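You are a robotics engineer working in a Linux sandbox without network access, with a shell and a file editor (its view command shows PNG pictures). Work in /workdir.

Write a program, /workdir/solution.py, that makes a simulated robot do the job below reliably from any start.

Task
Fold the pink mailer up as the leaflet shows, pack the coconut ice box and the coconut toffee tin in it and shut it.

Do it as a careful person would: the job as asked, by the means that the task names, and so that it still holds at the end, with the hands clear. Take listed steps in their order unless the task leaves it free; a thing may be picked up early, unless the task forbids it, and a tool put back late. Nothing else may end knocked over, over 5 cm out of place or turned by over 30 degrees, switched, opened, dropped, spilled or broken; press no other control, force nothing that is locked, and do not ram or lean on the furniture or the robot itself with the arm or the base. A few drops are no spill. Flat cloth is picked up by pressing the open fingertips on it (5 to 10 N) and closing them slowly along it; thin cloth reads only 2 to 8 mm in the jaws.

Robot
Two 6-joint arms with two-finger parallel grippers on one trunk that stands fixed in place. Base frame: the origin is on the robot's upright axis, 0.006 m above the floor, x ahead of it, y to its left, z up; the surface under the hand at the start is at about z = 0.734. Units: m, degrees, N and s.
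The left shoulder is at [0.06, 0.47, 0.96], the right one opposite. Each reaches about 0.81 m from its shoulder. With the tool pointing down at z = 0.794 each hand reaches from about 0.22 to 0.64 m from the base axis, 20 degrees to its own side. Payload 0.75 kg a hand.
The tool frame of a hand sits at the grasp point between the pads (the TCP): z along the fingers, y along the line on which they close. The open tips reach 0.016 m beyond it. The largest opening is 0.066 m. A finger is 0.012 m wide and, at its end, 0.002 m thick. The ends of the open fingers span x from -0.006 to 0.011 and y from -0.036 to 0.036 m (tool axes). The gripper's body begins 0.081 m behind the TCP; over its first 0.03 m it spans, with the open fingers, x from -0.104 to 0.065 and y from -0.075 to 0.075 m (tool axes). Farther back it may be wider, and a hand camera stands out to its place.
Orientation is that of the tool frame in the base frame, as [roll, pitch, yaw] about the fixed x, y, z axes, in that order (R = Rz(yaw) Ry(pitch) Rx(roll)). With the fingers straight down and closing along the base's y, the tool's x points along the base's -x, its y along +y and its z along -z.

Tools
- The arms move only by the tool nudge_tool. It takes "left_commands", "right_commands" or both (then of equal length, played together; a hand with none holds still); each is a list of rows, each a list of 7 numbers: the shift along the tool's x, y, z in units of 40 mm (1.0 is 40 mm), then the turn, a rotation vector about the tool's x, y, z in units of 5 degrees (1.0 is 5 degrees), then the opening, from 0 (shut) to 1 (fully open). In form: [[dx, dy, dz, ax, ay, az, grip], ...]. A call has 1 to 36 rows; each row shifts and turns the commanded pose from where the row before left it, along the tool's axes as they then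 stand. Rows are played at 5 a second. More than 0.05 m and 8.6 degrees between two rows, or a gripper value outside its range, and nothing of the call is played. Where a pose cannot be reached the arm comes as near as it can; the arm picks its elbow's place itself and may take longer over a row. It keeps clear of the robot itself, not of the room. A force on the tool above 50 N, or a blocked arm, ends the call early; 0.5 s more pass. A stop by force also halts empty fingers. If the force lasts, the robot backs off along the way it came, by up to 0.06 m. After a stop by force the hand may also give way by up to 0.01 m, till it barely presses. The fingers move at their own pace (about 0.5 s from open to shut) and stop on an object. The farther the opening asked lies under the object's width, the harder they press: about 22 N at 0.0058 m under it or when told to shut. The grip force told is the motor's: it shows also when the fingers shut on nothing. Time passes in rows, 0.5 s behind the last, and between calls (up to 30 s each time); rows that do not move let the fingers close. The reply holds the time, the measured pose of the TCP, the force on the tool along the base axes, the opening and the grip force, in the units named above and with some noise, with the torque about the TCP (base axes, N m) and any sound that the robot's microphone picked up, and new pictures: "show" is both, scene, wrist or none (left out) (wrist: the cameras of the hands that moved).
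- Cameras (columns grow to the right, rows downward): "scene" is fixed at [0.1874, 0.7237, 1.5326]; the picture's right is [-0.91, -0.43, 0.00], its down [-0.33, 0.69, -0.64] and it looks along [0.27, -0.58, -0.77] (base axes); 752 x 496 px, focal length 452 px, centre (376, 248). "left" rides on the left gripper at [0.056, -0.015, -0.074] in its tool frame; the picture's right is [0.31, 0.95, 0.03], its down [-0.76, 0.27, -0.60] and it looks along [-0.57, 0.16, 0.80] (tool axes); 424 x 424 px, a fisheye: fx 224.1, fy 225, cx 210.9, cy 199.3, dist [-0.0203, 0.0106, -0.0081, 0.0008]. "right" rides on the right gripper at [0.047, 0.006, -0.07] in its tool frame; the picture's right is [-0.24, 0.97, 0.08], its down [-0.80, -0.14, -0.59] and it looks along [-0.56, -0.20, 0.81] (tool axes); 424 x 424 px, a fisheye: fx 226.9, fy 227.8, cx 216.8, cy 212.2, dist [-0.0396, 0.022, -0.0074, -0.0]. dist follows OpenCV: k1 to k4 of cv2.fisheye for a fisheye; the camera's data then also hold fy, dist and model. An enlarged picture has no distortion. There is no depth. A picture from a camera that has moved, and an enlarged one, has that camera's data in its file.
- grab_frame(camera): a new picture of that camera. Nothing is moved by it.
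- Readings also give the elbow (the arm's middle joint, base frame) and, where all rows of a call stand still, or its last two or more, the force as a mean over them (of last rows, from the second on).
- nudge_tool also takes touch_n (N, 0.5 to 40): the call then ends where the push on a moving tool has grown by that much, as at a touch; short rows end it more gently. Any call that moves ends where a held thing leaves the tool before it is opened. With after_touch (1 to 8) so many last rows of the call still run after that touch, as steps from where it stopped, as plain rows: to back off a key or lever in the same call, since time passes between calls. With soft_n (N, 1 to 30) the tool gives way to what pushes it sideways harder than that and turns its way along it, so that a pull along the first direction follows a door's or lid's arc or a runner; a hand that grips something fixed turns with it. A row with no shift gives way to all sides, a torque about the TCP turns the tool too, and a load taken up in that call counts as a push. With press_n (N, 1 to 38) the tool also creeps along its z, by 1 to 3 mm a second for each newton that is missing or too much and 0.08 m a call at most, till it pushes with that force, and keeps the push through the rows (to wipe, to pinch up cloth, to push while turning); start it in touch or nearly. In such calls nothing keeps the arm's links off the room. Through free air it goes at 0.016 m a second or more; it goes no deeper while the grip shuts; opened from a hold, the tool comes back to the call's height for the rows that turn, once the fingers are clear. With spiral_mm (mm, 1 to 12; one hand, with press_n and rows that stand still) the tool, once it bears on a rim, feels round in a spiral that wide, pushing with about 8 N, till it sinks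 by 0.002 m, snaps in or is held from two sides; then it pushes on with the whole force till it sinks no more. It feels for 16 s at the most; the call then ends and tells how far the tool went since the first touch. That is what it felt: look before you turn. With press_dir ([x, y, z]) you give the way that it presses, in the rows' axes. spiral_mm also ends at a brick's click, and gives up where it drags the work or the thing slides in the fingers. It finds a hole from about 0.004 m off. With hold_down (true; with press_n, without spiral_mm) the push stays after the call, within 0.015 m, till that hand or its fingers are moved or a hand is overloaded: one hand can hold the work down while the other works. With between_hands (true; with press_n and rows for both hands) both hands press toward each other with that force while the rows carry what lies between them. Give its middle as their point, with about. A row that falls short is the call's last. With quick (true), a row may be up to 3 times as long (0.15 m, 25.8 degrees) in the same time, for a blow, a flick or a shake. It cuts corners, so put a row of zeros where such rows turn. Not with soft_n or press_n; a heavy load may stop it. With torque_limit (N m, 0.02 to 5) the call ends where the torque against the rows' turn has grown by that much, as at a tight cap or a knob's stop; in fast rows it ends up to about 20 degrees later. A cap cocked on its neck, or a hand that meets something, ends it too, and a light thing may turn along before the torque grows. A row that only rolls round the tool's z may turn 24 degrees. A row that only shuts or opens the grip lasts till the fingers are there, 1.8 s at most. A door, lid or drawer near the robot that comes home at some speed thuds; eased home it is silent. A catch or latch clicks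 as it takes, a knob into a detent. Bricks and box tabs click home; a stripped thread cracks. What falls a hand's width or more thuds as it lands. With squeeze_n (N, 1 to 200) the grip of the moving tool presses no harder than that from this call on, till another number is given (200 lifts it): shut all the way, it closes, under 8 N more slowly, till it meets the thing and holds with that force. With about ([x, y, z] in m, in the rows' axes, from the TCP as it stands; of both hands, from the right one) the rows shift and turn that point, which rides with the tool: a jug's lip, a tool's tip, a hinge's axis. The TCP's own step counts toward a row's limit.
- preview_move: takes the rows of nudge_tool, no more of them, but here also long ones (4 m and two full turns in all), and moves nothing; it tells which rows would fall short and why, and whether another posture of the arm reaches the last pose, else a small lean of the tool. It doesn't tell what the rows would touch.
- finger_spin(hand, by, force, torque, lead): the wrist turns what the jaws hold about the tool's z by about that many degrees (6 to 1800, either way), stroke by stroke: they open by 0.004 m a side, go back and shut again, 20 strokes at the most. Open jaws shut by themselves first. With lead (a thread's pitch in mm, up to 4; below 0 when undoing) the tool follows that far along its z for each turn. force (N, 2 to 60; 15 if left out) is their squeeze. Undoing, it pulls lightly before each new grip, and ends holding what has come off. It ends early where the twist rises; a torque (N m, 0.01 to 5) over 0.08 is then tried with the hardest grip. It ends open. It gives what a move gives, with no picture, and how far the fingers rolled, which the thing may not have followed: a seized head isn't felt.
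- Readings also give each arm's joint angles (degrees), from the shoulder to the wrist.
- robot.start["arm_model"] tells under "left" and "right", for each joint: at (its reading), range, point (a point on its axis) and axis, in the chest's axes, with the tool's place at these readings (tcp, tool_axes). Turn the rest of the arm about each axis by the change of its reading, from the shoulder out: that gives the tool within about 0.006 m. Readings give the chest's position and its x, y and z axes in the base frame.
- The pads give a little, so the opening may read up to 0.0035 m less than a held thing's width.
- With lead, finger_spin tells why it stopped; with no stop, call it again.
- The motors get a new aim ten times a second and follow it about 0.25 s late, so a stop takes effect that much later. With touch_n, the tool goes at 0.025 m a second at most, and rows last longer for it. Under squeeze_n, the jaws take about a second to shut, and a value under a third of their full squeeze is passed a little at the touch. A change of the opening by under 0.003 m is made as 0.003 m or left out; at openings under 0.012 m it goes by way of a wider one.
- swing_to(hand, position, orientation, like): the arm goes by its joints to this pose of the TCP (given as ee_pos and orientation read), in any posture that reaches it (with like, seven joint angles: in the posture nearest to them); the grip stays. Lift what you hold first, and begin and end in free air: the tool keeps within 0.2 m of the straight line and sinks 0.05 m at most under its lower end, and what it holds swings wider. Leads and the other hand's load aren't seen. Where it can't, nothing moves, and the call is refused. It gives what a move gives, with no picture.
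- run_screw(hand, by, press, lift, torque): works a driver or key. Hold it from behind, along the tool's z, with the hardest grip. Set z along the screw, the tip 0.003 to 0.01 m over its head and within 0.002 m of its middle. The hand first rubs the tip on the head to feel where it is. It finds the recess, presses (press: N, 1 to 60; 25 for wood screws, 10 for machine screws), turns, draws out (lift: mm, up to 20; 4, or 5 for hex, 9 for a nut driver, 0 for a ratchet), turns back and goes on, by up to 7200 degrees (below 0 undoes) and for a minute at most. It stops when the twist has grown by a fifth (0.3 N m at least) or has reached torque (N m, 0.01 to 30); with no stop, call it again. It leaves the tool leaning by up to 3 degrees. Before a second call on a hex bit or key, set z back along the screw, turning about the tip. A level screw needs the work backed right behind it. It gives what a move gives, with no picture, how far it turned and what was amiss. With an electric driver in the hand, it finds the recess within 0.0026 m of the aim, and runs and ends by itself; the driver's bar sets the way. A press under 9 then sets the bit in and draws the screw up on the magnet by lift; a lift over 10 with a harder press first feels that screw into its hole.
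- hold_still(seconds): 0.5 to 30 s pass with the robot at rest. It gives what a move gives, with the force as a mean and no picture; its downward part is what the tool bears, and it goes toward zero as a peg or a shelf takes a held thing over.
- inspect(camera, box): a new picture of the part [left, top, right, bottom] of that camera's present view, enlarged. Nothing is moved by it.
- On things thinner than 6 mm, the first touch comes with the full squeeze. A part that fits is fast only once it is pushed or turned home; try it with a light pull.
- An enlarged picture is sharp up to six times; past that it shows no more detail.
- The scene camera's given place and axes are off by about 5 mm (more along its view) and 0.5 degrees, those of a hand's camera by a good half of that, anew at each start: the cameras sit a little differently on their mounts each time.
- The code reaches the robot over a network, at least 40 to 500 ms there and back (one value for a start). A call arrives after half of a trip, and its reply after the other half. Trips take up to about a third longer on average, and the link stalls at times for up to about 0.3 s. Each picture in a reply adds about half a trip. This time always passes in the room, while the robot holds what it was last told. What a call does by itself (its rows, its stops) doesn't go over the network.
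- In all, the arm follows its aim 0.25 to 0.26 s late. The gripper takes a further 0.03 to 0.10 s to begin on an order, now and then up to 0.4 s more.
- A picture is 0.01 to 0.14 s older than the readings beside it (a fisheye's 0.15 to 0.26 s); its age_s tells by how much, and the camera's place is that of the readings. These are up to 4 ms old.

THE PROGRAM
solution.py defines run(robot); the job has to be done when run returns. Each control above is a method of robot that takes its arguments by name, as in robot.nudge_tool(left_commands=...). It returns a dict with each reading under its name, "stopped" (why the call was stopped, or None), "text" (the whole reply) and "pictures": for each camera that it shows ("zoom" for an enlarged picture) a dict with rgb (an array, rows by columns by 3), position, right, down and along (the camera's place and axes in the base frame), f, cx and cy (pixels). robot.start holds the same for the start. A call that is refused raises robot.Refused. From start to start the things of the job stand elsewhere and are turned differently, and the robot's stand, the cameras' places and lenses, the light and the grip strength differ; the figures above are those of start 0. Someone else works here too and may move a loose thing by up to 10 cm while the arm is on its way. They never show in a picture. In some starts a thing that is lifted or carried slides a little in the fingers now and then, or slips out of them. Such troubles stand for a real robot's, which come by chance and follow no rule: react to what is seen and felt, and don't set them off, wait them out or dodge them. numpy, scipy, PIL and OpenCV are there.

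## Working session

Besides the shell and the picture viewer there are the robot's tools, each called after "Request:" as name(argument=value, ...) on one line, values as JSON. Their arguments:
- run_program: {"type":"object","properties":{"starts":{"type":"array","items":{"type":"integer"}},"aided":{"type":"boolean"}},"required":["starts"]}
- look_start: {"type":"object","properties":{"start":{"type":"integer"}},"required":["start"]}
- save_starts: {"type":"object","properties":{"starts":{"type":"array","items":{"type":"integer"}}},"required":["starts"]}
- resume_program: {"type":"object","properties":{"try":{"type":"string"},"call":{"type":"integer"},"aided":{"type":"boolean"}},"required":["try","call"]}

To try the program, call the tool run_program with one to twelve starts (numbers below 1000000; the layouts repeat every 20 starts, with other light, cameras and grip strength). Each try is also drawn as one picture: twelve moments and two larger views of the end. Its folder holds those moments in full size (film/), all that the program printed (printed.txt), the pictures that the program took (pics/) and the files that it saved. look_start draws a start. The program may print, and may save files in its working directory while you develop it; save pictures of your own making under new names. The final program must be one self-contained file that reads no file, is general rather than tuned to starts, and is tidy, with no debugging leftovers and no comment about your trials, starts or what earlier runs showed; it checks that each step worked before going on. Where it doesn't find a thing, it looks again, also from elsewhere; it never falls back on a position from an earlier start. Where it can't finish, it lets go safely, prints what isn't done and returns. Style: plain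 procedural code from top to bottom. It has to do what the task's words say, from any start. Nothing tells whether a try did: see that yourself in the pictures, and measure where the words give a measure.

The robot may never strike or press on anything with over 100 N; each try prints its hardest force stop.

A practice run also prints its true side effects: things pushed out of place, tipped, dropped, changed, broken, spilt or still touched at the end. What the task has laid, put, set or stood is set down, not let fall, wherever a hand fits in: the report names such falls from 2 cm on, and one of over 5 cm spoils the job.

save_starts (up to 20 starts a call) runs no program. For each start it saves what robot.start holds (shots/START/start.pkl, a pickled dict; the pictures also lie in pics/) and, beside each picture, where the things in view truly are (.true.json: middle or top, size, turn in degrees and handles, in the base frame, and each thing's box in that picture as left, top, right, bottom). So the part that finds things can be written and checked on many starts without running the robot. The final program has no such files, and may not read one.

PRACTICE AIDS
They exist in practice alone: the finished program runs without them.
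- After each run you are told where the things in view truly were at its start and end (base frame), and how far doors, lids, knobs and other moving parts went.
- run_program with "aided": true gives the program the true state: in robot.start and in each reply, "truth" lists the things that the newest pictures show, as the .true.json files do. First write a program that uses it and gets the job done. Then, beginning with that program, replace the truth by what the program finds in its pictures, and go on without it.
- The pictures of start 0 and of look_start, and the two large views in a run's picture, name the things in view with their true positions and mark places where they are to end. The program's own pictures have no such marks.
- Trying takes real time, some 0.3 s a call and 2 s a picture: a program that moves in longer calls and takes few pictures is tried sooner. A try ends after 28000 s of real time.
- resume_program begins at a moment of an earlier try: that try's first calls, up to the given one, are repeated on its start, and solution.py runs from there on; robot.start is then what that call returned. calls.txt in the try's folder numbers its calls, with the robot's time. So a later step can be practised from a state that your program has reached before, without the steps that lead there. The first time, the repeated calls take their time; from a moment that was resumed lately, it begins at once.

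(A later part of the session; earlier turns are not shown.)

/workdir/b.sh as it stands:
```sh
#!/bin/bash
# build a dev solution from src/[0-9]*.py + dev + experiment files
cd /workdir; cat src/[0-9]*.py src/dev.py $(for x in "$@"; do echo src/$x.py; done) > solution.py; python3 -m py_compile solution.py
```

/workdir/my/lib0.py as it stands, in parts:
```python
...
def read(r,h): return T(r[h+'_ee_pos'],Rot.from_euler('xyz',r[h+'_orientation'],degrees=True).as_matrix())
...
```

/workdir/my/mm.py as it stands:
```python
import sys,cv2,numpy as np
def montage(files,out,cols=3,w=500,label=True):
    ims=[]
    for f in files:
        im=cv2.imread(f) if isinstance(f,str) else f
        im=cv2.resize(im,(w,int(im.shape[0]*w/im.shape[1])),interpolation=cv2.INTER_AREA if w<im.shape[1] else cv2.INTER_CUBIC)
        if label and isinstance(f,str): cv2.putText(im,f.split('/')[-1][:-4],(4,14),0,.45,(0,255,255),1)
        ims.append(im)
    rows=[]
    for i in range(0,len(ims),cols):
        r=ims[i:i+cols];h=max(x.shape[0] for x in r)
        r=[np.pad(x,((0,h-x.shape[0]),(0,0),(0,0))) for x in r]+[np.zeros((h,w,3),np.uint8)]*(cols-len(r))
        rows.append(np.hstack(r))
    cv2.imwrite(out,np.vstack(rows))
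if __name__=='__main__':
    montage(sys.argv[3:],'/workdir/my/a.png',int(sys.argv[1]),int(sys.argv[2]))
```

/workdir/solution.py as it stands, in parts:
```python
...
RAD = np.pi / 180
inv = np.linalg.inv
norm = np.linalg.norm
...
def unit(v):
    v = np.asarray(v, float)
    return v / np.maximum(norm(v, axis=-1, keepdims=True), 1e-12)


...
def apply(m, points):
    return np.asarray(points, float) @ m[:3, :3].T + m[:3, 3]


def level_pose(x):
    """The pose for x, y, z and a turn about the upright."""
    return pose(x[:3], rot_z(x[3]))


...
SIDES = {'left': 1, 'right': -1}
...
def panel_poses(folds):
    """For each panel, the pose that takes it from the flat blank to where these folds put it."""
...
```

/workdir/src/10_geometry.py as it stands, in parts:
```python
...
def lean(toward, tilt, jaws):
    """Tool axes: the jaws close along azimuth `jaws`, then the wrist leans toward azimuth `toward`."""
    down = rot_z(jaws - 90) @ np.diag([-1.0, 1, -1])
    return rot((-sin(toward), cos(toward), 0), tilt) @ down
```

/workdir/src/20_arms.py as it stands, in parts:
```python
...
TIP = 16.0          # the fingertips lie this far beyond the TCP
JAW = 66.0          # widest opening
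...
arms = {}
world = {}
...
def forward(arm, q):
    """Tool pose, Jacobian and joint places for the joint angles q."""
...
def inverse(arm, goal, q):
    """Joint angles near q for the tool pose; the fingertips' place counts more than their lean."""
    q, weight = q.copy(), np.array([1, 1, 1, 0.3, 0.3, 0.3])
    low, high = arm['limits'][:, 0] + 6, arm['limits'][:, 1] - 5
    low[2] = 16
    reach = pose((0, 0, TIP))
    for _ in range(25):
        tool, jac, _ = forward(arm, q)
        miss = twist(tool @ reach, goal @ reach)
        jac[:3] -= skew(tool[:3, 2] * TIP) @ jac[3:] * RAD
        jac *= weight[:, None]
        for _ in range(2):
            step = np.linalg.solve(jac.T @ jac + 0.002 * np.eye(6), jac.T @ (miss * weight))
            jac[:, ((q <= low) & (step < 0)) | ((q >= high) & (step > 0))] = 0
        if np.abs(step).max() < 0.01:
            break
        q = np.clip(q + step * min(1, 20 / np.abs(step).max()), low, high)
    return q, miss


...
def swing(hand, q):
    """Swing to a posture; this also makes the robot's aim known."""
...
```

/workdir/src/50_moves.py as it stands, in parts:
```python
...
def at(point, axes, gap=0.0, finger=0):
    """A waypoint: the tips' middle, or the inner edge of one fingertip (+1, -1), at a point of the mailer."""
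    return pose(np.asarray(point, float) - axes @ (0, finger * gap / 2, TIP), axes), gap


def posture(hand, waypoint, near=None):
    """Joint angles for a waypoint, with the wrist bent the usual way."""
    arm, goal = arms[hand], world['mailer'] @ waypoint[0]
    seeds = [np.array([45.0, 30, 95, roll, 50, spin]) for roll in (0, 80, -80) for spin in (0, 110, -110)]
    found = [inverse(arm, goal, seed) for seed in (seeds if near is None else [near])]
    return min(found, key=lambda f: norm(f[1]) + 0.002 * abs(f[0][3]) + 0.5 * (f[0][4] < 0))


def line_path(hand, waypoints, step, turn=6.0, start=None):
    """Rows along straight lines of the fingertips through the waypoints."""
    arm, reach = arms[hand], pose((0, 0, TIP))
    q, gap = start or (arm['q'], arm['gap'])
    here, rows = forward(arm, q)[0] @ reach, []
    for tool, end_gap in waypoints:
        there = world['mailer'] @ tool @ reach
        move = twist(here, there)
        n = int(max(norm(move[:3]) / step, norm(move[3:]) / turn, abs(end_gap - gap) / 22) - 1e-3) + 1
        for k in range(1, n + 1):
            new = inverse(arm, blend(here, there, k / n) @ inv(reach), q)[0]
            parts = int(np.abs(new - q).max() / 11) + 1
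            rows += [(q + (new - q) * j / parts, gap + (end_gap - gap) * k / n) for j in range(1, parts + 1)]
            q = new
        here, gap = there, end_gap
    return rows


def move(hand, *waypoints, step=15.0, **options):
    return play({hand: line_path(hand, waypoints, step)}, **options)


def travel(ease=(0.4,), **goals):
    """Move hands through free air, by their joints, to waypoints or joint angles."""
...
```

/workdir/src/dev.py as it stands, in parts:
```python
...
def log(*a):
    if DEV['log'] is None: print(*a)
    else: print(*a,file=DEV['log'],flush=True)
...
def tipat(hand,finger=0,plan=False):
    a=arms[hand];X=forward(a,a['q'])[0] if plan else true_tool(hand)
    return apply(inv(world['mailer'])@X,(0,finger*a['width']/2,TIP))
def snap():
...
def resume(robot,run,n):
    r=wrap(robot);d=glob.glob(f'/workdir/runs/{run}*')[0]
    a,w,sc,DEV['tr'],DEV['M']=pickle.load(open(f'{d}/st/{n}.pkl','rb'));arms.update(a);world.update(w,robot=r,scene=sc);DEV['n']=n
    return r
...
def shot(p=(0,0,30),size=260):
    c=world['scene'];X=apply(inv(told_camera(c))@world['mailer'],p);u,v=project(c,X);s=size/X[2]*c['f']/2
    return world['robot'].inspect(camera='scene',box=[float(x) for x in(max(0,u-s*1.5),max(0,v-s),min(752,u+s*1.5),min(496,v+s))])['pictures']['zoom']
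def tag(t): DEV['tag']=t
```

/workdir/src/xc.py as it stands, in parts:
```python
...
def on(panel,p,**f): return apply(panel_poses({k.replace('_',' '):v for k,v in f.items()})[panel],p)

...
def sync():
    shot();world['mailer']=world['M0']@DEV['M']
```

Request:
resume_program(try="011_start18", call=75, aided=true)

```text
start 18: the program ran to its end; ended at 217 s after 36 calls; force stops 0; side effects: none; picture: runs/012_start18/film.png
truly, at the start (base frame, m): pink mailer middle [0.323, 0.063, 0.733], turned -85.0 degrees; coconut ice box middle [0.456, -0.249, 0.745], turned -77.0 degrees; pink mailer inside top [0.327, 0.063, 0.734], turned -85.0 degrees; coconut toffee tin middle [0.392, -0.268, 0.745], turned -129.0 degrees; black sweets tray middle [0.434, -0.258, 0.737], turned -94.0 degrees; pink mailer back wall middle [0.411, 0.071, 0.733], turned to -0.0 degrees (shut 90.0, open 0.0); pink mailer left outer wall middle [0.312, 0.177, 0.733], turned to -0.0 degrees (shut 90.0, open 0.0); pink mailer left back ear middle [0.399, 0.175, 0.733], turned to 0.0 degrees (shut 90.0, open 0.0); pink mailer front wall middle [0.236, 0.054, 0.733], turned to 0.0 degrees (shut 90.0, open 0.0); pink mailer left wall top middle [0.309, 0.212, 0.733], turned to 0.0 degrees (shut 90.0, open 0.0); pink mailer left front ear middle [0.227, 0.159, 0.733], turned to -0.0 degrees (shut 90.0, open 0.0); pink mailer left inner wall middle [0.306, 0.246, 0.733], turned to 0.0 degrees (shut 90.0, open 0.0); pink mailer right inner wall middle [0.34, -0.121, 0.733], turned to 0.0 degrees (shut 90.0, open 0.0); pink mailer right outer wall middle [0.334, -0.052, 0.733], turned to -0.0 degrees (shut 90.0, open 0.0); pink mailer right back ear middle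 [0.419, -0.034, 0.733], turned to 0.0 degrees (shut 90.0, open 0.0); pink mailer lid middle [0.497, 0.079, 0.733], turned to -0.0 degrees (shut 90.0, open 0.0)
truly, at the end (base frame, m): pink mailer middle [0.327, 0.047, 0.733], turned -83.0 degrees; coconut ice box middle [0.456, -0.249, 0.745], turned -77.0 degrees; pink mailer inside top [0.331, 0.048, 0.734], turned -83.0 degrees; coconut toffee tin middle [0.392, -0.268, 0.745], turned -129.0 degrees; pink mailer left inner wall middle [0.304, 0.23, 0.733], turned to 0.0 degrees (shut 90.0, open 0.0); pink mailer left wall top middle [0.308, 0.196, 0.733], turned to -0.0 degrees (shut 90.0, open 0.0); pink mailer left outer wall middle [0.313, 0.161, 0.733], turned to 0.0 degrees (shut 90.0, open 0.0); pink mailer left back ear middle [0.4, 0.162, 0.733], turned to 0.0 degrees (shut 90.0, open 0.0); pink mailer left front ear middle [0.228, 0.14, 0.733], turned to 0.0 degrees (shut 90.0, open 0.0); pink mailer left lid wing middle [0.488, 0.164, 0.733], turned to 0.0 degrees (shut 90.0, open 0.0); pink mailer back wall middle [0.415, 0.058, 0.733], turned to -0.0 degrees (shut 90.0, open 0.0); pink mailer front wall middle [0.24, 0.036, 0.733], turned to 0.0 degrees (shut 90.0, open 0.0); pink mailer lid middle [0.5, 0.069, 0.733], turned to 0.0 degrees (shut 90.0, open 0.0); black sweets tray middle [0.434, -0.258, 0.737], turned -94.0 degrees; pink mailer tuck flap middle [0.582, 0.08, 0.733], turned to 0.0 degrees (shut 90.0, open 0.0); pink mailer right back ear middle [0.426, -0.046, 0.733], turned to 0.0 degrees (shut 90.0, open 0.0)
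truly, parts that move: pink mailer back wall turns from 90 (shut) to 0 (open) degrees: -0 at the start, -0 to -0 on the way, -0 at the end; pink mailer left outer wall turns from 90 (shut) to 0 (open) degrees: -0 at the start, -0 to -0 on the way, 0 at the end; pink mailer left back ear turns from 90 (shut) to 0 (open) degrees: 0 at the start, 0 to 0 on the way, 0 at the end; pink mailer front wall turns from 90 (shut) to 0 (open) degrees: 0 at the start, 0 to 0 on the way, 0 at the end; pink mailer left wall top turns from 90 (shut) to 0 (open) degrees: 0 at the start, 0 to 0 on the way, -0 at the end; pink mailer left front ear turns from 90 (shut) to 0 (open) degrees: -0 at the start, -0 to -0 on the way, 0 at the end; pink mailer left inner wall turns from 90 (shut) to 0 (open) degrees: 0 at the start, 0 to 0 on the way, 0 at the end; pink mailer right inner wall turns from 90 (shut) to 0 (open) degrees: 0 at the start, 0 to 0 on the way, -0 at the end
```

```bash
cd /workdir && ./L
```

```text
/workdir/runs/012_start18
76 158s free l [  0. 270.  20.] err [ 1.2 -1.4 -0.4] F [0 0 2] w0.0 [ 32  16 136  -2  28  39] 
77 160s free l [  0. 270.   1.] err [-0.1 -1.9 -0.1] F [-1  0  3] w0.0 [ 32  20 136  -2  24  39] 
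78 161s free l [  0. 250.   1.] err [-0.6 -0.9 -0.6] F [-2  2  1] w0.0 [ 35  21 134  -2  25  43] 
79 163s free l [  0. 225.   1.] err [-1.7  0.2 -1.5] F [-3  3  1] w0.0 [ 39  22 130  -2  27  46] 
80 165s push l [  0. 212.   0.] err [-1.1  1.5  0.2] F [-3  4  1] w0.0 [ 40  23 129  -2  28  48] 
81 167s push l [  0. 200.   0.] err [-0.8 11.8 -0.3] F [-4 19 14] w0.0 [ 41  24 127  -3  30  49] 
82 168s push l [ -0. 215.  30.] err [-0.4  0.2  0.9] F [ 2 -3 -3] w0.0 [ 40  17 129  -2  33  47] 
      T 83 ([0.325, 0.051, 0.733], 6.0, 0) 
84 172s drag l [-0. 20. 30.] err [-2.5  0.4 -0.5] F [-3  5  1] w0.0 [58 39 87 -3 53 67] 
85 174s drag l [ 0. 20.  0.] err [-1.9 -0.8  3. ] F [-4  9  7] w0.0 [58 43 86 -3 51 67] 
86 177s drag l [20. 20.  0.] err [-4.  -1.2  2.7] F [-5  6  3] w0.0 [56 44 84 -2 52 65] 
87 178s drag l [20. 20. 30.] err [-0.1  1.6  0.5] F [ 0  0 -4] w0.0 [56 41 84 -3 55 64] 
      T 88 ([0.326, 0.051, 0.733], 6.0, 0) 
89 179s drag l [-0. 20. 30.] err [-1.9  2.3  2. ] F [ 3 -7 -2] w0.0 [58 39 87 -3 54 67] 
90 182s drag l [-0. 20. -5.] err [-3.   0.7  7.9] F [-8 16 18] w0.0 [58 43 86 -3 51 66] 
91 184s drag l [20. 20. -5.] err [-13.1  -4.3   7.6] F [-12  11  14] w0.0 [57 44 84 -2 52 65] 
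92 186s drag l [20. 20. 30.] err [-1.7  0.4  2.9] F [ 2 -3 -4] w0.0 [56 40 84 -3 55 65] 
94 187s drag l [-0. 20. 30.] err [-2.4  1.   1.7] F [ 3 -6 -2] w66.1 [58 39 87 -3 54 67] 
95 190s drag l [ -0.  20. -12.] err [-3.6 -0.7 14.9] F [-7 18 25] w66.1 [58 42 87 -3 50 67] 
96 193s drag l [ 20.  20. -12.] err [-17.6  -4.8  14.7] F [-18  16  25] w66.1 [58 44 84 -1 52 66] 
97 194s drag l [20. 20. 30.] err [-2.7  2.4  2.9] F [ 0  0 -3] w66.1 [56 40 84 -3 56 64] 
      T 98 ([0.327, 0.051, 0.733], 6.0, 0) 
99 198s spatula l [ -0.  206.1  57. ] err [-3.7  0.5  2.3] F [ 2 -1 -6] w66.1 [ 12  24 146  96  53 -74] 
100 200s spatula l [  0.  203.1  27. ] err [-1.6  1.2  0.9] F [-2  2  4] w66.1 [ 12  32 144 102  54 -82] 
101 202s spatula l [  0.  192.1  27. ] err [-2.3  1.   0.9] F [-3  1  3] w66.1 [ 15  32 143 104  54 -81] 
102 204s spatula l [  0.  183.1  43. ] err [-2.2  0.9  1.3] F [ 3  0 -5] w66.1 [ 17  28 144 103  53 -77] 
      T 103 ([0.327, 0.047, 0.733], 7.0, 0) 
104 207s spatula l [  0.  151.1  52. ] err [-2.3  2.2  3.1] F [ 1  1 -3] w66.1 [ 23  26 141 107  50 -72] 
106 210s spatula l [  0.  111.1  62. ] err [-1.4  1.3  0.9] F [ 0  1 -4] w66.1 [ 31  26 137 112  47 -68] 
108 213s spatula l [-0.  74.7 71.2] err [-1.8  0.6  1. ] F [ 0  0 -4] w66.1 [ 42  20 127  86  26 -31] 
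110 216s spatula l [ -0.  231.1  77. ] err [ 0.5  0.5 -0.7] F [ 2 -1  2] w66.1 [  5  19 147  88  54 -70] 
```

```bash
cd /workdir
sed -i 's/axes @ (0, finger \* gap \/ 2, TIP)/axes @ (3, finger * gap \/ 2, TIP)/' src/50_moves.py
cat > src/x3.py <<'E'
def run(robot):
    robot=resume(robot,'011',75);h='left'
    S=lambda u,v,z,a=0:at((u,v,z),lean(90+a,12,90+a),30,1)
    def rep(): log('   tip',tipat(h,1))
    travel(left=S(30,-72,25));move(h,S(30,-72,0),step=4);rep()
    for v in (-75,-78,-81,-84): move(h,S(30,v,0),step=1);rep()
    shot((30,-77,0),120)
    tag('drag')
    for k in (1,2,3): move(h,S(30+3*k,-84+30*k,.5,5*k),step=4);rep();shot()
    move(h,S(39,6,50,15));sync()
    tag('again');travel(left=S(30,-77.3,25));move(h,S(30,-77.3,0),step=4);rep()
    move(h,S(0,-160,0,-20),step=4,press_n=2,press_dir=(lean(90,12,90).T@[0,0,-1]).tolist());rep();shot()
    swing(h,posture(h,S(0,-160,90,-20))[0]);sync()
E
./b.sh xc x3
```

```text
(no output)
```

Request:
resume_program(try="011_start18", call=75, aided=true)

```text
start 18: the program ran to its end; ended at 187 s after 21 calls; force stops 0; side effects: none; picture: runs/013_start18/film.png
truly, at the start (base frame, m): pink mailer middle [0.323, 0.063, 0.733], turned -85.0 degrees; coconut ice box middle [0.456, -0.249, 0.745], turned -77.0 degrees; pink mailer inside top [0.327, 0.063, 0.734], turned -85.0 degrees; coconut toffee tin middle [0.392, -0.268, 0.745], turned -129.0 degrees; black sweets tray middle [0.434, -0.258, 0.737], turned -94.0 degrees; pink mailer back wall middle [0.411, 0.071, 0.733], turned to -0.0 degrees (shut 90.0, open 0.0); pink mailer left outer wall middle [0.312, 0.177, 0.733], turned to -0.0 degrees (shut 90.0, open 0.0); pink mailer left back ear middle [0.399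, 0.175, 0.733], turned to 0.0 degrees (shut 90.0, open 0.0); pink mailer front wall middle [0.236, 0.054, 0.733], turned to 0.0 degrees (shut 90.0, open 0.0); pink mailer left wall top middle [0.309, 0.212, 0.733], turned to 0.0 degrees (shut 90.0, open 0.0); pink mailer left front ear middle [0.227, 0.159, 0.733], turned to -0.0 degrees (shut 90.0, open 0.0); pink mailer left inner wall middle [0.306, 0.246, 0.733], turned to 0.0 degrees (shut 90.0, open 0.0); pink mailer right inner wall middle [0.34, -0.121, 0.733], turned to 0.0 degrees (shut 90.0, open 0.0); pink mailer right outer wall middle [0.334, -0.052, 0.733], turned to -0.0 degrees (shut 90.0, open 0.0); pink mailer right back ear middle [0.419, -0.034, 0.733], turned to 0.0 degrees (shut 90.0, open 0.0); pink mailer lid middle [0.497, 0.079, 0.733], turned to -0.0 degrees (shut 90.0, open 0.0)
truly, at the end (base frame, m): pink mailer middle [0.321, 0.128, 0.733], turned -89.0 degrees; coconut ice box middle [0.456, -0.249, 0.745], turned -77.0 degrees; pink mailer inside top [0.325, 0.129, 0.734], turned -89.0 degrees; coconut toffee tin middle [0.392, -0.268, 0.745], turned -129.0 degrees; pink mailer right wall top middle [0.325, -0.021, 0.733], turned to -0.0 degrees (shut 90.0, open 0.0); pink mailer right inner wall middle [0.326, -0.056, 0.733], turned to 0.0 degrees (shut 90.0, open 0.0); pink mailer right outer wall middle [0.324, 0.013, 0.733], turned to -0.0 degrees (shut 90.0, open 0.0); pink mailer right front ear middle [0.237, 0.021, 0.733], turned to 0.0 degrees (shut 90.0, open 0.0); pink mailer right back ear middle [0.41, 0.026, 0.733], turned to 0.0 degrees (shut 90.0, open 0.0); pink mailer front wall middle [0.234, 0.126, 0.733], turned to 0.0 degrees (shut 90.0, open 0.0); pink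 mailer back wall middle [0.409, 0.131, 0.733], turned to -0.0 degrees (shut 90.0, open 0.0); pink mailer right lid wing middle [0.498, 0.037, 0.733], turned to 0.0 degrees (shut 90.0, open 0.0); pink mailer lid middle [0.496, 0.133, 0.733], turned to 0.0 degrees (shut 90.0, open 0.0); black sweets tray middle [0.434, -0.258, 0.737], turned -94.0 degrees; pink mailer left outer wall middle [0.318, 0.243, 0.733], turned to 0.0 degrees (shut 90.0, open 0.0); pink mailer left front ear middle [0.232, 0.231, 0.733], turned to 0.0 degrees (shut 90.0, open 0.0)
truly, parts that move: pink mailer back wall turns from 90 (shut) to 0 (open) degrees: -0 at the start, -0 to -0 on the way, -0 at the end; pink mailer left outer wall turns from 90 (shut) to 0 (open) degrees: -0 at the start, -0 to -0 on the way, 0 at the end; pink mailer left back ear turns from 90 (shut) to 0 (open) degrees: 0 at the start, 0 to 0 on the way, 0 at the end; pink mailer front wall turns from 90 (shut) to 0 (open) degrees: 0 at the start, 0 to 0 on the way, 0 at the end; pink mailer left wall top turns from 90 (shut) to 0 (open) degrees: 0 at the start, 0 to 0 on the way, 0 at the end; pink mailer left front ear turns from 90 (shut) to 0 (open) degrees: -0 at the start, -0 to -0 on the way, 0 at the end; pink mailer left inner wall turns from 90 (shut) to 0 (open) degrees: 0 at the start, 0 to 0 on the way, 0 at the end; pink mailer right inner wall turns from 90 (shut) to 0 (open) degrees: 0 at the start, 0 to 0 on the way, 0 at the end
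```

```bash
cd /workdir && W=330 ./L
```

```text
/workdir/runs/013_start18
76 159s  l [ 33.  -86.7  28.1] err [-0.4 -2.6 -1.4] F [-4  6  1] w30.0 [58 51 64  5 54 61] 
77 161s  l [ 33.  -86.7   3.1] err [-0.5 -3.9  3.5] F [-1  2  3] w30.0 [58 53 64  5 51 61] 
   tip [ 32.5 -75.9   3.4]
78 163s  l [ 33.  -89.7   3.1] err [-0.2 -1.5  1.6] F [-3  6  2] w30.0 [58 54 64  5 51 61] 
   tip [ 32.8 -76.5   1.5]
79 164s  l [ 33.  -92.7   3.1] err [ 0.4 -0.5  0.4] F [-4  9  2] w30.2 [58 54 63  5 52 61] 
   tip [ 33.4 -78.4   0.3]
80 165s  l [ 33.  -95.7   3.1] err [1.3 0.3 0.5] F [-3  8  2] w30.2 [58 55 62  5 52 61] 
   tip [ 34.2 -80.6   0.5]
81 167s  l [ 33.  -98.7   3.1] err [1.5 1.3 0.5] F [-3  8  3] w30.2 [58 55 61  5 53 62] 
   tip [ 34.5 -82.6   0.4]
      T 82 ([0.324, 0.058, 0.733], 6.0, 0) 
83 169s drag l [ 37.3 -68.4   3.6] err [-1.1 -3.2  1.1] F [ 3 -8 -3] w30.0 [57 50 71  4 47 65] 
   tip [ 35.  -56.9   1.5]
      T 84 ([0.322, 0.083, 0.733], 4.0, 0) 
85 172s drag l [ 41.5 -37.9   3.6] err [-1.2 -1.2  1.5] F [ 4 -7 -3] w30.0 [55 46 81  4 42 68] 
   tip [ 37.8 -24.7   1.9]
      T 86 ([0.321, 0.117, 0.733], 2.0, 0) 
87 174s drag l [45.7 -7.4  3.6] err [-0.7 -3.1  2.6] F [ 2 -6 -2] w30.0 [53 42 88  4 38 71] 
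   tip [41.2  3.6  3. ]
      T 88 ([0.321, 0.131, 0.733], 1.0, 0) 
89 176s drag l [45.7 -7.4 53.1] err [ 0.8 -0.6  0.3] F [ 0  0 -3] w30.0 [53 36 88  3 44 72] 
91 178s again l [ 33.  -92.   28.1] err [-0.   0.8  1.1] F [-2  4  0] w30.0 [54 41 84  7 45 51] 
92 180s again l [ 33.  -92.    3.1] err [ 0.8 -1.9  3. ] F [0 2 3] w30.2 [54 44 84  8 42 50] 
   tip [ 33.8 -79.2   2.8]
93 185s again l [  -2.2 -174.8    3.1] err [2.3 0.8 3.9] F [-3  9  4] w30.2 [61 55 61  8 56 39] 
   tip [   5.  -160.2    3.8]
      T 94 ([0.321, 0.128, 0.733], 1.0, 0) 
```

```bash
cd /workdir
python3 - <<'E'
p='src/50_moves.py';s=open(p).read()
a=s.index('def posture');b=s.index('def line_path')
s=s[:a]+'''def carried(waypoint, panel, folds):
    """A waypoint on the flat blank, taken along by a panel."""
    return panel_poses(folds)[panel] @ waypoint[0], waypoint[1]


def sided(side, waypoint):
    """A waypoint on the mailer's left, mirrored if it is meant for the right."""
    flip = np.diag([1, SIDES[side], 1, 1])
    return flip @ waypoint[0] @ flip, waypoint[1]


def posture(hand, waypoint):
    """Joint angles for a waypoint, with the elbow up and the wrist bent the usual way."""
    arm, goal = arms[hand], world['mailer'] @ waypoint[0]
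    tool, _, p = forward(arm, np.zeros(6))
    wrist = apply(goal @ inv(tool), p[4]) - p[1]
    upper, fore = p[2] - p[1], norm(p[4] - p[2])
    span = min(norm(wrist), norm(upper) + fore - 1)
    bend = np.arccos(span / (norm(upper) + fore)) / RAD
    crank = np.arctan2(upper[0], upper[2]) / RAD
    way = np.sign(arm['axis'][0, 2])
    q = np.array([way * np.arctan2(wrist[1], wrist[0]) / RAD, np.arccos(unit(wrist)[2]) / RAD - bend - crank,
                  2 * bend + crank, 0, 0, 0])
    turn = Rotation.from_matrix(forward(arm, q)[0][:3, :3].T @ goal[:3, :3])
    q[3:] = turn.as_euler('ZYZ', degrees=True) * (way, 1, way)
    return inverse(arm, goal, q)


'''+s[b:]
open(p,'w').write(s)
p='src/20_arms.py';s=open(p).read()
s=s.replace("    q, weight = q.copy(), np.array([1, 1, 1, 0.3, 0.3, 0.3])\n","").replace("    low[2] = 16\n","    low[2] = 16\n    q, weight = np.clip(q, low, high), np.array([1, 1, 1, 0.3, 0.3, 0.3])\n")
open(p,'w').write(s)
p='src/dev.py';s=open(p).read()
s=s.replace("(0,finger*a['width']/2,TIP)","(3,finger*a['width']/2,TIP)")
open(p,'w').write(s)
E
cat > src/x3.py <<'E'
S=lambda v,z,t=55:at((188,v,z),lean(90,t,90),JAW,1)
G=lambda b,l,gap,az=90,w=32:carried(at((188,104,0),lean(az,90,az),gap,1),'left wing',{'back':b,'lid':l,'left wing':w})
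H=lambda z:at((0,-185,z+4),lean(-90,30,180),JAW)
def run(robot):
    robot=resume(robot,'011',75);h='left'
    travel(left=S(135,30),right=H(30));move('right',H(-3),step=5)
    move(h,S(132,0),step=5);move(h,S(122,0),step=2);shot((180,100,0),150)
    move(h,S(120,8),S(116,18),step=2);shot((180,100,0),150)
    move(h,G(10,0,JAW),step=4);shot((180,100,0),200);move(h,G(12,0,0),step=8);shot((130,50,20),300)
    move(h,*[G(b,0,0) for b in range(20,91,10)],step=10);shot((60,50,100),300)
    move(h,G(90,0,12),G(90,0,12,70),G(90,0,0,70))
    for b in (110,130,150,170):
        ok=move(h,G(b-10,100-b,0,70),G(b,90-b,0,70),step=4);shot((40,30,80),250)
        if not ok: return
    move(h,*[G(b,90-b,0,70) for b in range(160,89,-10)],G(90,-30,0,70),step=8);move(h,G(90,-30,40,70));shot((60,50,100),300)
E
./b.sh xc x3; cat > my/t.py <<'E'
exec(open('/workdir/solution.py').read())
a,w,*_=pickle.load(open('runs/011_start18/st/75.pkl','rb'));arms.update(a);world.update(w)
for wp in (S(135,30),G(10,0,JAW),G(50,0,0),G(90,0,0),G(90,0,0,70),G(170,-80,0,70),G(90,-30,0,70)): print(*posture('left',wp))
print(*posture('right',H(0)))
E
python3 my/t.py
```

```text
[ 13.1  42.5  97.5  77.5  52.8 -40. ] [-0. -0. -0. -0. -0.  0.]
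[ 17.9  40.5 102.3  91.2  48.1 -56.6] [-0. -0. -0. -0. -0.  0.]
[  23.5   28.3  129.6  136.4   52.9 -128.6] [-0. -0. -0. -0. -0.  0.]
[ 38.2  38.  145.5 164.6  94.9 170. ] [ 0.  -0.   0.  -4.1  8.2  0.6]
[  37.1   16.2  146.2  157.3   51.9 -169. ] [-0.  -0.  -0.   0.8 -3.8  1.9]
[  59.    33.9  152.  -169.    78.6 -169. ] [ 0.1  0.   0.   8.2 -5.4 -8.3]
[  27.5   14.9  132.6  115.5   36.  -114.3] [-0. -0. -0. -0. -0.  0.]
[  39.9   33.9  113.6   61.3   27.9 -109.6] [-0. -0. -0.  0. -0. -0.]
```

```bash
cd /workdir && cat > src/x3.py <<'E'
S=lambda v,z,t=55:at((188,v,z),lean(90,t,90),JAW,1)
G=lambda b,l,gap,az=78:carried(at((186,103,0),lean(az,90,az),gap,1),'left wing',{'back':b,'lid':l,'left wing':np.interp(b+l,(15,60),(32,0))})
H=lambda z:at((0,-185,z+4),lean(-90,30,180),JAW)
def run(robot):
    robot=resume(robot,'011',75);h='left'
    travel(left=S(135,30),right=H(30));move('right',H(-3),step=5)
    move(h,S(132,0),step=5);move(h,S(122,0),step=2);shot((180,100,0),150)
    move(h,S(120,8),S(116,18),step=2);shot((180,100,0),150)
    move(h,G(10,0,JAW),step=4);shot((180,100,0),200);move(h,G(14,0,0),step=8);shot((130,50,20),300)
    move(h,*[G(b,0,0) for b in range(20,91,10)],step=10);shot((60,50,100),300)
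    for b in (110,130,150,170):
        ok=move(h,G(b-10,100-b,0),G(b,90-b,0),step=4);shot((40,30,80),250)
        if not ok: return
    move(h,*[G(b,90-b,0) for b in range(160,89,-10)],G(90,-30,0),step=8);move(h,G(90,-30,40));shot((60,50,100),300)
E
./b.sh xc x3; cat > my/t.py <<'E'
exec(open('/workdir/solution.py').read())
a,w,*_=pickle.load(open('runs/011_start18/st/75.pkl','rb'));arms.update(a);world.update(w)
for m in ((323,63,730,5),(320,120,745,20),(380,0,730,-10)):
  world['mailer']=level_pose(m)
  for wp in (S(135,30),G(10,0,JAW),G(50,0,0),G(90,0,0),G(170,-80,0),G(90,-30,0)): q,e=posture('left',wp);print(q.round(),norm(e).round(1),end=' ')
  print()
E
python3 my/t.py
```

```text
[ 13.  42.  98.  77.  53. -40.] 0.0 [ 16.  45.  91.  74.  58. -41.] 0.0 [  12.   41.  109.   96.   71. -108.] 0.0 [  17.   30.  129.  107.   71. -160.] 0.0 [  22.   37.  136.  111.   73. -169.] 5.7 [  14.   37.  117.   97.   75. -123.] 0.0 
[  2.  30. 123.  90.  50. -55.] 0.0 [  6.  31. 117.  85.  53. -56.] 0.0 [   1.   31.  132.  104.   71. -122.] 0.0 [  10.   20.  150.  116.   72. -169.] 1.6 [ 21.  37. 156. 132.  87. 170.] 0.0 [   4.   27.  139.  105.   76. -136.] 0.0 
[ 22.  65.  48.  60.  60. -13.] 7.4 [ 25.  65.  47.  61.  60. -19.] 12.3 [ 20.  64.  57.  82.  77. -78.] 0.0 [  22.   46.   90.   90.   73. -135.] 0.0 [  23.   47.  104.   96.   73. -151.] 0.0 [ 20.  56.  71.  84.  80. -96.] 0.0 
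```

Request:
resume_program(try="011_start18", call=75, aided=true)

```text
start 18: the program ran to its end; ended at 194 s after 24 calls; force stops 0; side effects: gift right inner is still touched; picture: runs/014_start18/film.png
truly, at the start (base frame, m): pink mailer middle [0.323, 0.063, 0.733], turned -85.0 degrees; coconut ice box middle [0.456, -0.249, 0.745], turned -77.0 degrees; pink mailer inside top [0.327, 0.063, 0.734], turned -85.0 degrees; coconut toffee tin middle [0.392, -0.268, 0.745], turned -129.0 degrees; black sweets tray middle [0.434, -0.258, 0.737], turned -94.0 degrees; pink mailer back wall middle [0.411, 0.071, 0.733], turned to -0.0 degrees (shut 90.0, open 0.0); pink mailer left outer wall middle [0.312, 0.177, 0.733], turned to -0.0 degrees (shut 90.0, open 0.0); pink mailer left back ear middle [0.399, 0.175, 0.733], turned to 0.0 degrees (shut 90.0, open 0.0); pink mailer front wall middle [0.236, 0.054, 0.733], turned to 0.0 degrees (shut 90.0, open 0.0); pink mailer left wall top middle [0.309, 0.212, 0.733], turned to 0.0 degrees (shut 90.0, open 0.0); pink mailer left front ear middle [0.227, 0.159, 0.733], turned to -0.0 degrees (shut 90.0, open 0.0); pink mailer left inner wall middle [0.306, 0.246, 0.733], turned to 0.0 degrees (shut 90.0, open 0.0); pink mailer right inner wall middle [0.34, -0.121, 0.733], turned to 0.0 degrees (shut 90.0, open 0.0); pink mailer right outer wall middle [0.334, -0.052, 0.733], turned to -0.0 degrees (shut 90.0, open 0.0); pink mailer right back ear middle [0.419, -0.034, 0.733], turned to 0.0 degrees (shut 90.0, open 0.0); pink mailer lid middle [0.497, 0.079, 0.733], turned to -0.0 degrees (shut 90.0, open 0.0)
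truly, at the end (base frame, m): pink mailer middle [0.326, 0.062, 0.733], turned -85.0 degrees; coconut ice box middle [0.456, -0.249, 0.745], turned -77.0 degrees; pink mailer inside top [0.33, 0.063, 0.734], turned -85.0 degrees; coconut toffee tin middle [0.392, -0.268, 0.745], turned -129.0 degrees; pink mailer right inner wall middle [0.341, -0.121, 0.733], turned to 0.1 degrees (shut 90.0, open 0.0); pink mailer right wall top middle [0.338, -0.087, 0.733], turned to -0.1 degrees (shut 90.0, open 0.0); pink mailer right outer wall middle [0.335, -0.052, 0.733], turned to -0.0 degrees (shut 90.0, open 0.0); pink mailer right front ear middle [0.248, -0.049, 0.733], turned to 0.9 degrees (shut 90.0, open 0.0); pink mailer right back ear middle [0.421, -0.035, 0.733], turned to 0.9 degrees (shut 90.0, open 0.0); pink mailer left back ear middle [0.404, 0.174, 0.733], turned to 0.0 degrees (shut 90.0, open 0.0); pink mailer left outer wall middle [0.317, 0.177, 0.733], turned to 0.1 degrees (shut 90.0, open 0.0); pink mailer left wall top middle [0.314, 0.212, 0.733], turned to -0.1 degrees (shut 90.0, open 0.0); black sweets tray middle [0.434, -0.258, 0.737], turned -94.0 degrees; pink mailer left inner wall middle [0.312, 0.246, 0.733], turned to -0.1 degrees (shut 90.0, open 0.0); pink mailer left lid wing middle [0.493, 0.171, 0.733], turned to 0.8 degrees (shut 90.0, open 0.0); pink mailer back wall middle [0.414, 0.069, 0.733], turned to -0.0 degrees (shut 90.0, open 0.0)
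truly, parts that move: pink mailer back wall turns from 90 (shut) to 0 (open) degrees: -0 at the start, -0 to -0 on the way, -0 at the end; pink mailer left outer wall turns from 90 (shut) to 0 (open) degrees: -0 at the start, -0 to 0.1 on the way, 0.1 at the end; pink mailer left back ear turns from 90 (shut) to 0 (open) degrees: 0 at the start, 0 to 0 on the way, 0 at the end; pink mailer front wall turns from 90 (shut) to 0 (open) degrees: 0 at the start, 0 to 0 on the way, 0 at the end; pink mailer left wall top turns from 90 (shut) to 0 (open) degrees: 0 at the start, -0.1 to 0 on the way, -0.1 at the end; pink mailer left front ear turns from 90 (shut) to 0 (open) degrees: -0 at the start, -0 to -0 on the way, 0 at the end; pink mailer left inner wall turns from 90 (shut) to 0 (open) degrees: 0 at the start, -0.1 to 0 on the way, -0.1 at the end; pink mailer right inner wall turns from 90 (shut) to 0 (open) degrees: 0 at the start, 0 to 0.4 on the way, 0.1 at the end
```

```bash
cd /workdir && W=330 ./L; python3 my/mm.py 3 520 runs/014*/pics/*zoom.png
```

```text
/workdir/runs/014_start18
76 160s  l [188.  116.1  57. ] err [ 1.1 -2.  -1.9] F [-4  2  2] w66.1 [ 15  43  97  75  53 -36] 
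76 160s  r [  -0. -185.   34.] err [-0.2 -0.4  0.6] F [-1 -1  3] w66.1 [  39   29  114   56   30 -102] 
77 162s  r [  -0. -185.    1.] err [0.7 2.4 6.4] F [-7 -7 15] w66.1 [  39   33  114   64   28 -111] 
78 164s  l [188.  113.1  27. ] err [ 0.3 -0.4 -0.4] F [-4  2  3] w66.1 [ 15  47  96  78  52 -40] 
79 166s  l [188.  103.1  27. ] err [ 3.1  6.1 -0.8] F [-4  6  4] w66.1 [ 15  47  95  78  51 -39] 
      T 80 ([0.324, 0.062, 0.733], 5.0, 0) 
81 169s  l [188.   97.1  45. ] err [ 4.   9.6 -4.4] F [ 4  4 -4] w66.1 [ 16  45  95  76  51 -36] 
      T 82 ([0.325, 0.062, 0.736], 5.0, 2) LW=6 RO=1 RT=0
83 172s  l [176.6  81.7  66.2] err [-0.8  0.8 -0.7] F [-4  0  1] w66.1 [ 18  45  91  71  58 -38] 
      T 84 ([0.326, 0.062, 0.733], 5.0, 0) LW=1 RFE=1 RBE=1
85 173s  l [178.6  99.2  47.3] err [ 0.6 -0.   0.5] F [ 1 -1  2] w0.0 [ 16  46  93  74  57 -46] 
87 179s  l [ 58. 103. 131.] err [ 1.  -0.1  0.2] F [ 4  0 -5] w0.0 [  19   30  129  104   71 -156] 
89 181s  l [ 36.4 103.  127.2] err [ 0.4 -0.4 -0.3] F [ 3 -2 -4] w0.0 [  20   29  133  108   72 -160] 
      T 90 ([0.326, 0.062, 0.733], 5.0, 0) RFE=1 RBE=1
91 183s  l [ 17.4 103.  116.2] err [-0.3 -0.7 -0.8] F [1 0 3] w0.0 [  22   31  136  110   73 -164] 
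93 185s  l [  3.2 103.1  99.5] err [-1.4  1.1 -2.1] F [0 0 3] w0.0 [  23   33  137  110   73 -166] 
95 188s  l [ -4.4 103.1  78.9] err [-0.2  0.  -1. ] F [-1  1  3] w0.0 [  23   37  136  109   73 -166] 
97 193s  l [ 90.9 103.  121.4] err [-1.   1.1 -0.2] F [-3  1  3] w0.0 [  15   37  117   94   75 -120] 
98 194s  l [ 73.6 103.  131.4] err [ 0.1  1.5 -1.3] F [ 4  0 -4] w39.5 [  16   34  121   95   75 -120] 
      T 99 ([0.326, 0.062, 0.733], 5.0, 0) LW=1 RFE=1 RBE=1
```

View /workdir/my/a.png

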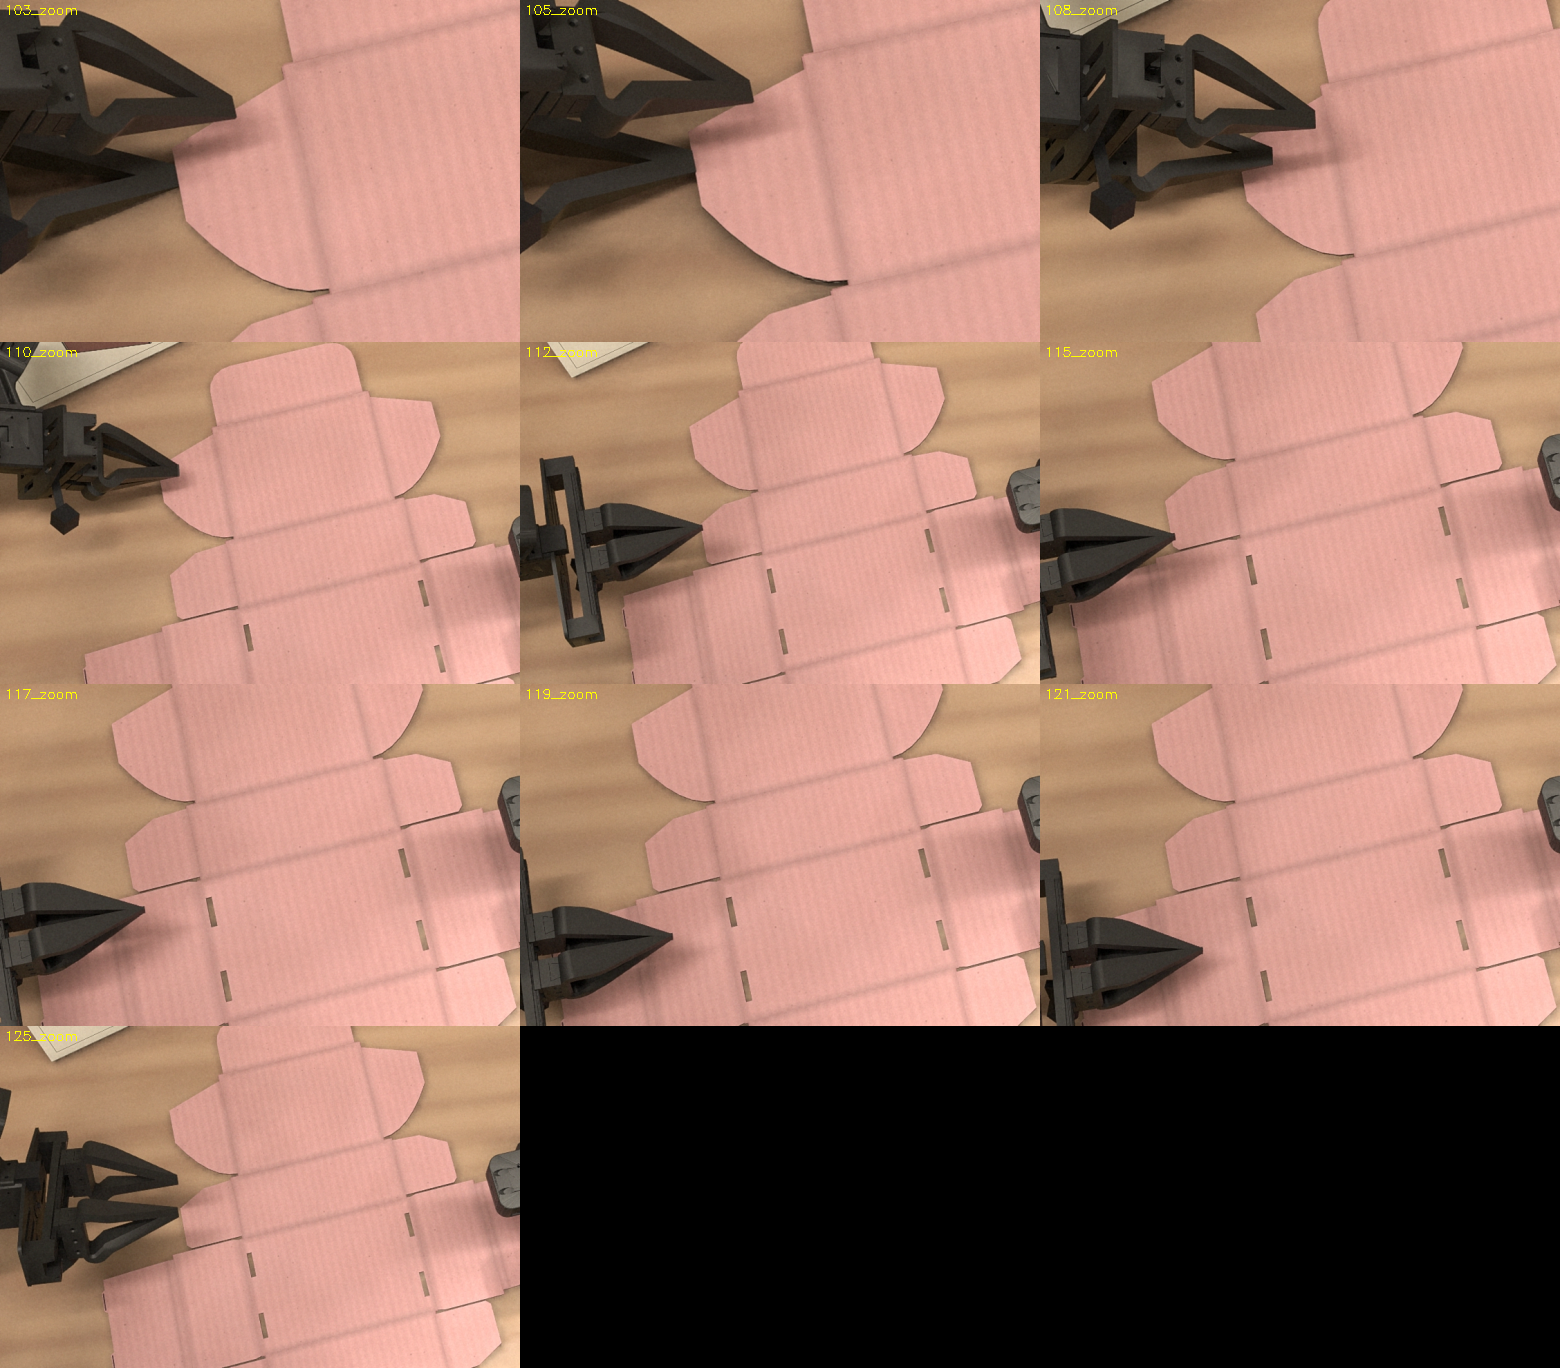

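```bash
cd /workdir
cat > src/x3.py <<'E'
S=lambda a,d,z=0:at(on('left wing',(186,126.5-d,0),left_wing=a)+(0,0,z),lean(90,25,90),JAW,1)
G=lambda b,l,gap,az=78,v=103,f=1:carried(at((186,v,0),lean(az,90,az),gap,f),'left wing',{'back':b,'lid':l,'left wing':np.interp(b+l,(15,60),(35,0))})
H=lambda z:at((0,-185,z+4),lean(-90,30,180),JAW)
def run(robot):
    robot=resume(robot,'011',75);h='left'
    travel(left=S(0,-6,25),right=H(30));move('right',H(-3),step=5)
    move(h,S(0,-5),step=5);move(h,S(0,5),step=2)
    move(h,*[S(a,6) for a in (10,20,30)],step=3);shot((180,100,0),150)
    move(h,*[S(a,6) for a in (40,50,60)],step=3);shot((180,100,0),150)
    move(h,S(30,-20),G(0,0,30,v=150,f=0),G(0,0,30,f=0),step=8);shot((180,100,0),200);move(h,G(8,0,0),step=8)
    move(h,*[G(b,0,0) for b in range(20,91,10)],step=10);shot((60,50,100),300)
    for b in (110,130,150,170):
        ok=move(h,G(b-10,100-b,0),G(b,90-b,0),step=4);shot((40,30,80),250)
        if not ok: return
    move(h,*[G(b,90-b,0) for b in range(160,89,-10)],G(90,-30,0),step=8);move(h,G(90,-30,40,f=0));shot((60,50,100),300)
E
./b.sh xc x3
```

```text
(no output)
```

Request:
resume_program(try="011_start18", call=75, aided=true)

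```text
start 18: the program ran to its end; ended at 198 s after 24 calls; force stops 0; side effects: gift right inner is still touched; picture: runs/015_start18/film.png
truly, at the start (base frame, m): pink mailer middle [0.323, 0.063, 0.733], turned -85.0 degrees; coconut ice box middle [0.456, -0.249, 0.745], turned -77.0 degrees; pink mailer inside top [0.327, 0.063, 0.734], turned -85.0 degrees; coconut toffee tin middle [0.392, -0.268, 0.745], turned -129.0 degrees; black sweets tray middle [0.434, -0.258, 0.737], turned -94.0 degrees; pink mailer back wall middle [0.411, 0.071, 0.733], turned to -0.0 degrees (shut 90.0, open 0.0); pink mailer left outer wall middle [0.312, 0.177, 0.733], turned to -0.0 degrees (shut 90.0, open 0.0); pink mailer left back ear middle [0.399, 0.175, 0.733], turned to 0.0 degrees (shut 90.0, open 0.0); pink mailer front wall middle [0.236, 0.054, 0.733], turned to 0.0 degrees (shut 90.0, open 0.0); pink mailer left wall top middle [0.309, 0.212, 0.733], turned to 0.0 degrees (shut 90.0, open 0.0); pink mailer left front ear middle [0.227, 0.159, 0.733], turned to -0.0 degrees (shut 90.0, open 0.0); pink mailer left inner wall middle [0.306, 0.246, 0.733], turned to 0.0 degrees (shut 90.0, open 0.0); pink mailer right inner wall middle [0.34, -0.121, 0.733], turned to 0.0 degrees (shut 90.0, open 0.0); pink mailer right outer wall middle [0.334, -0.052, 0.733], turned to -0.0 degrees (shut 90.0, open 0.0); pink mailer right back ear middle [0.419, -0.034, 0.733], turned to 0.0 degrees (shut 90.0, open 0.0); pink mailer lid middle [0.497, 0.079, 0.733], turned to -0.0 degrees (shut 90.0, open 0.0)
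truly, at the end (base frame, m): pink mailer middle [0.328, 0.062, 0.733], turned -86.0 degrees; coconut ice box middle [0.456, -0.249, 0.745], turned -77.0 degrees; pink mailer inside top [0.332, 0.063, 0.735], turned -86.0 degrees; coconut toffee tin middle [0.392, -0.268, 0.745], turned -129.0 degrees; pink mailer right inner wall middle [0.341, -0.121, 0.733], turned to 0.2 degrees (shut 90.0, open 0.0); pink mailer right wall top middle [0.339, -0.087, 0.733], turned to -0.1 degrees (shut 90.0, open 0.0); pink mailer right outer wall middle [0.336, -0.052, 0.733], turned to -0.2 degrees (shut 90.0, open 0.0); pink mailer right front ear middle [0.249, -0.049, 0.734], turned to 1.2 degrees (shut 90.0, open 0.0); pink mailer right back ear middle [0.422, -0.036, 0.733], turned to 1.2 degrees (shut 90.0, open 0.0); pink mailer left back ear middle [0.406, 0.173, 0.733], turned to -0.0 degrees (shut 90.0, open 0.0); pink mailer left outer wall middle [0.319, 0.177, 0.733], turned to 0.1 degrees (shut 90.0, open 0.0); pink mailer left lid wing middle [0.495, 0.17, 0.735], turned to 5.1 degrees (shut 90.0, open 0.0); pink mailer left wall top middle [0.317, 0.212, 0.733], turned to -0.2 degrees (shut 90.0, open 0.0); black sweets tray middle [0.434, -0.258, 0.737], turned -94.0 degrees; pink mailer left inner wall middle [0.314, 0.246, 0.733], turned to -0.1 degrees (shut 90.0, open 0.0); pink mailer back wall middle [0.416, 0.069, 0.733], turned to -0.2 degrees (shut 90.0, open 0.0)
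truly, parts that move: pink mailer back wall turns from 90 (shut) to 0 (open) degrees: -0 at the start, -0.2 to 0.1 on the way, -0.2 at the end; pink mailer left outer wall turns from 90 (shut) to 0 (open) degrees: -0 at the start, -0 to 0.1 on the way, 0.1 at the end; pink mailer left back ear turns from 90 (shut) to 0 (open) degrees: 0 at the start, 0 to 0 on the way, -0 at the end; pink mailer front wall turns from 90 (shut) to 0 (open) degrees: 0 at the start, 0 to 0 on the way, -0 at the end; pink mailer left wall top turns from 90 (shut) to 0 (open) degrees: 0 at the start, -0.2 to 0 on the way, -0.2 at the end; pink mailer left front ear turns from 90 (shut) to 0 (open) degrees: -0 at the start, -0 to -0 on the way, -0 at the end; pink mailer left inner wall turns from 90 (shut) to 0 (open) degrees: 0 at the start, -0.1 to 0 on the way, -0.1 at the end; pink mailer right inner wall turns from 90 (shut) to 0 (open) degrees: 0 at the start, 0 to 0.8 on the way, 0.2 at the end
```

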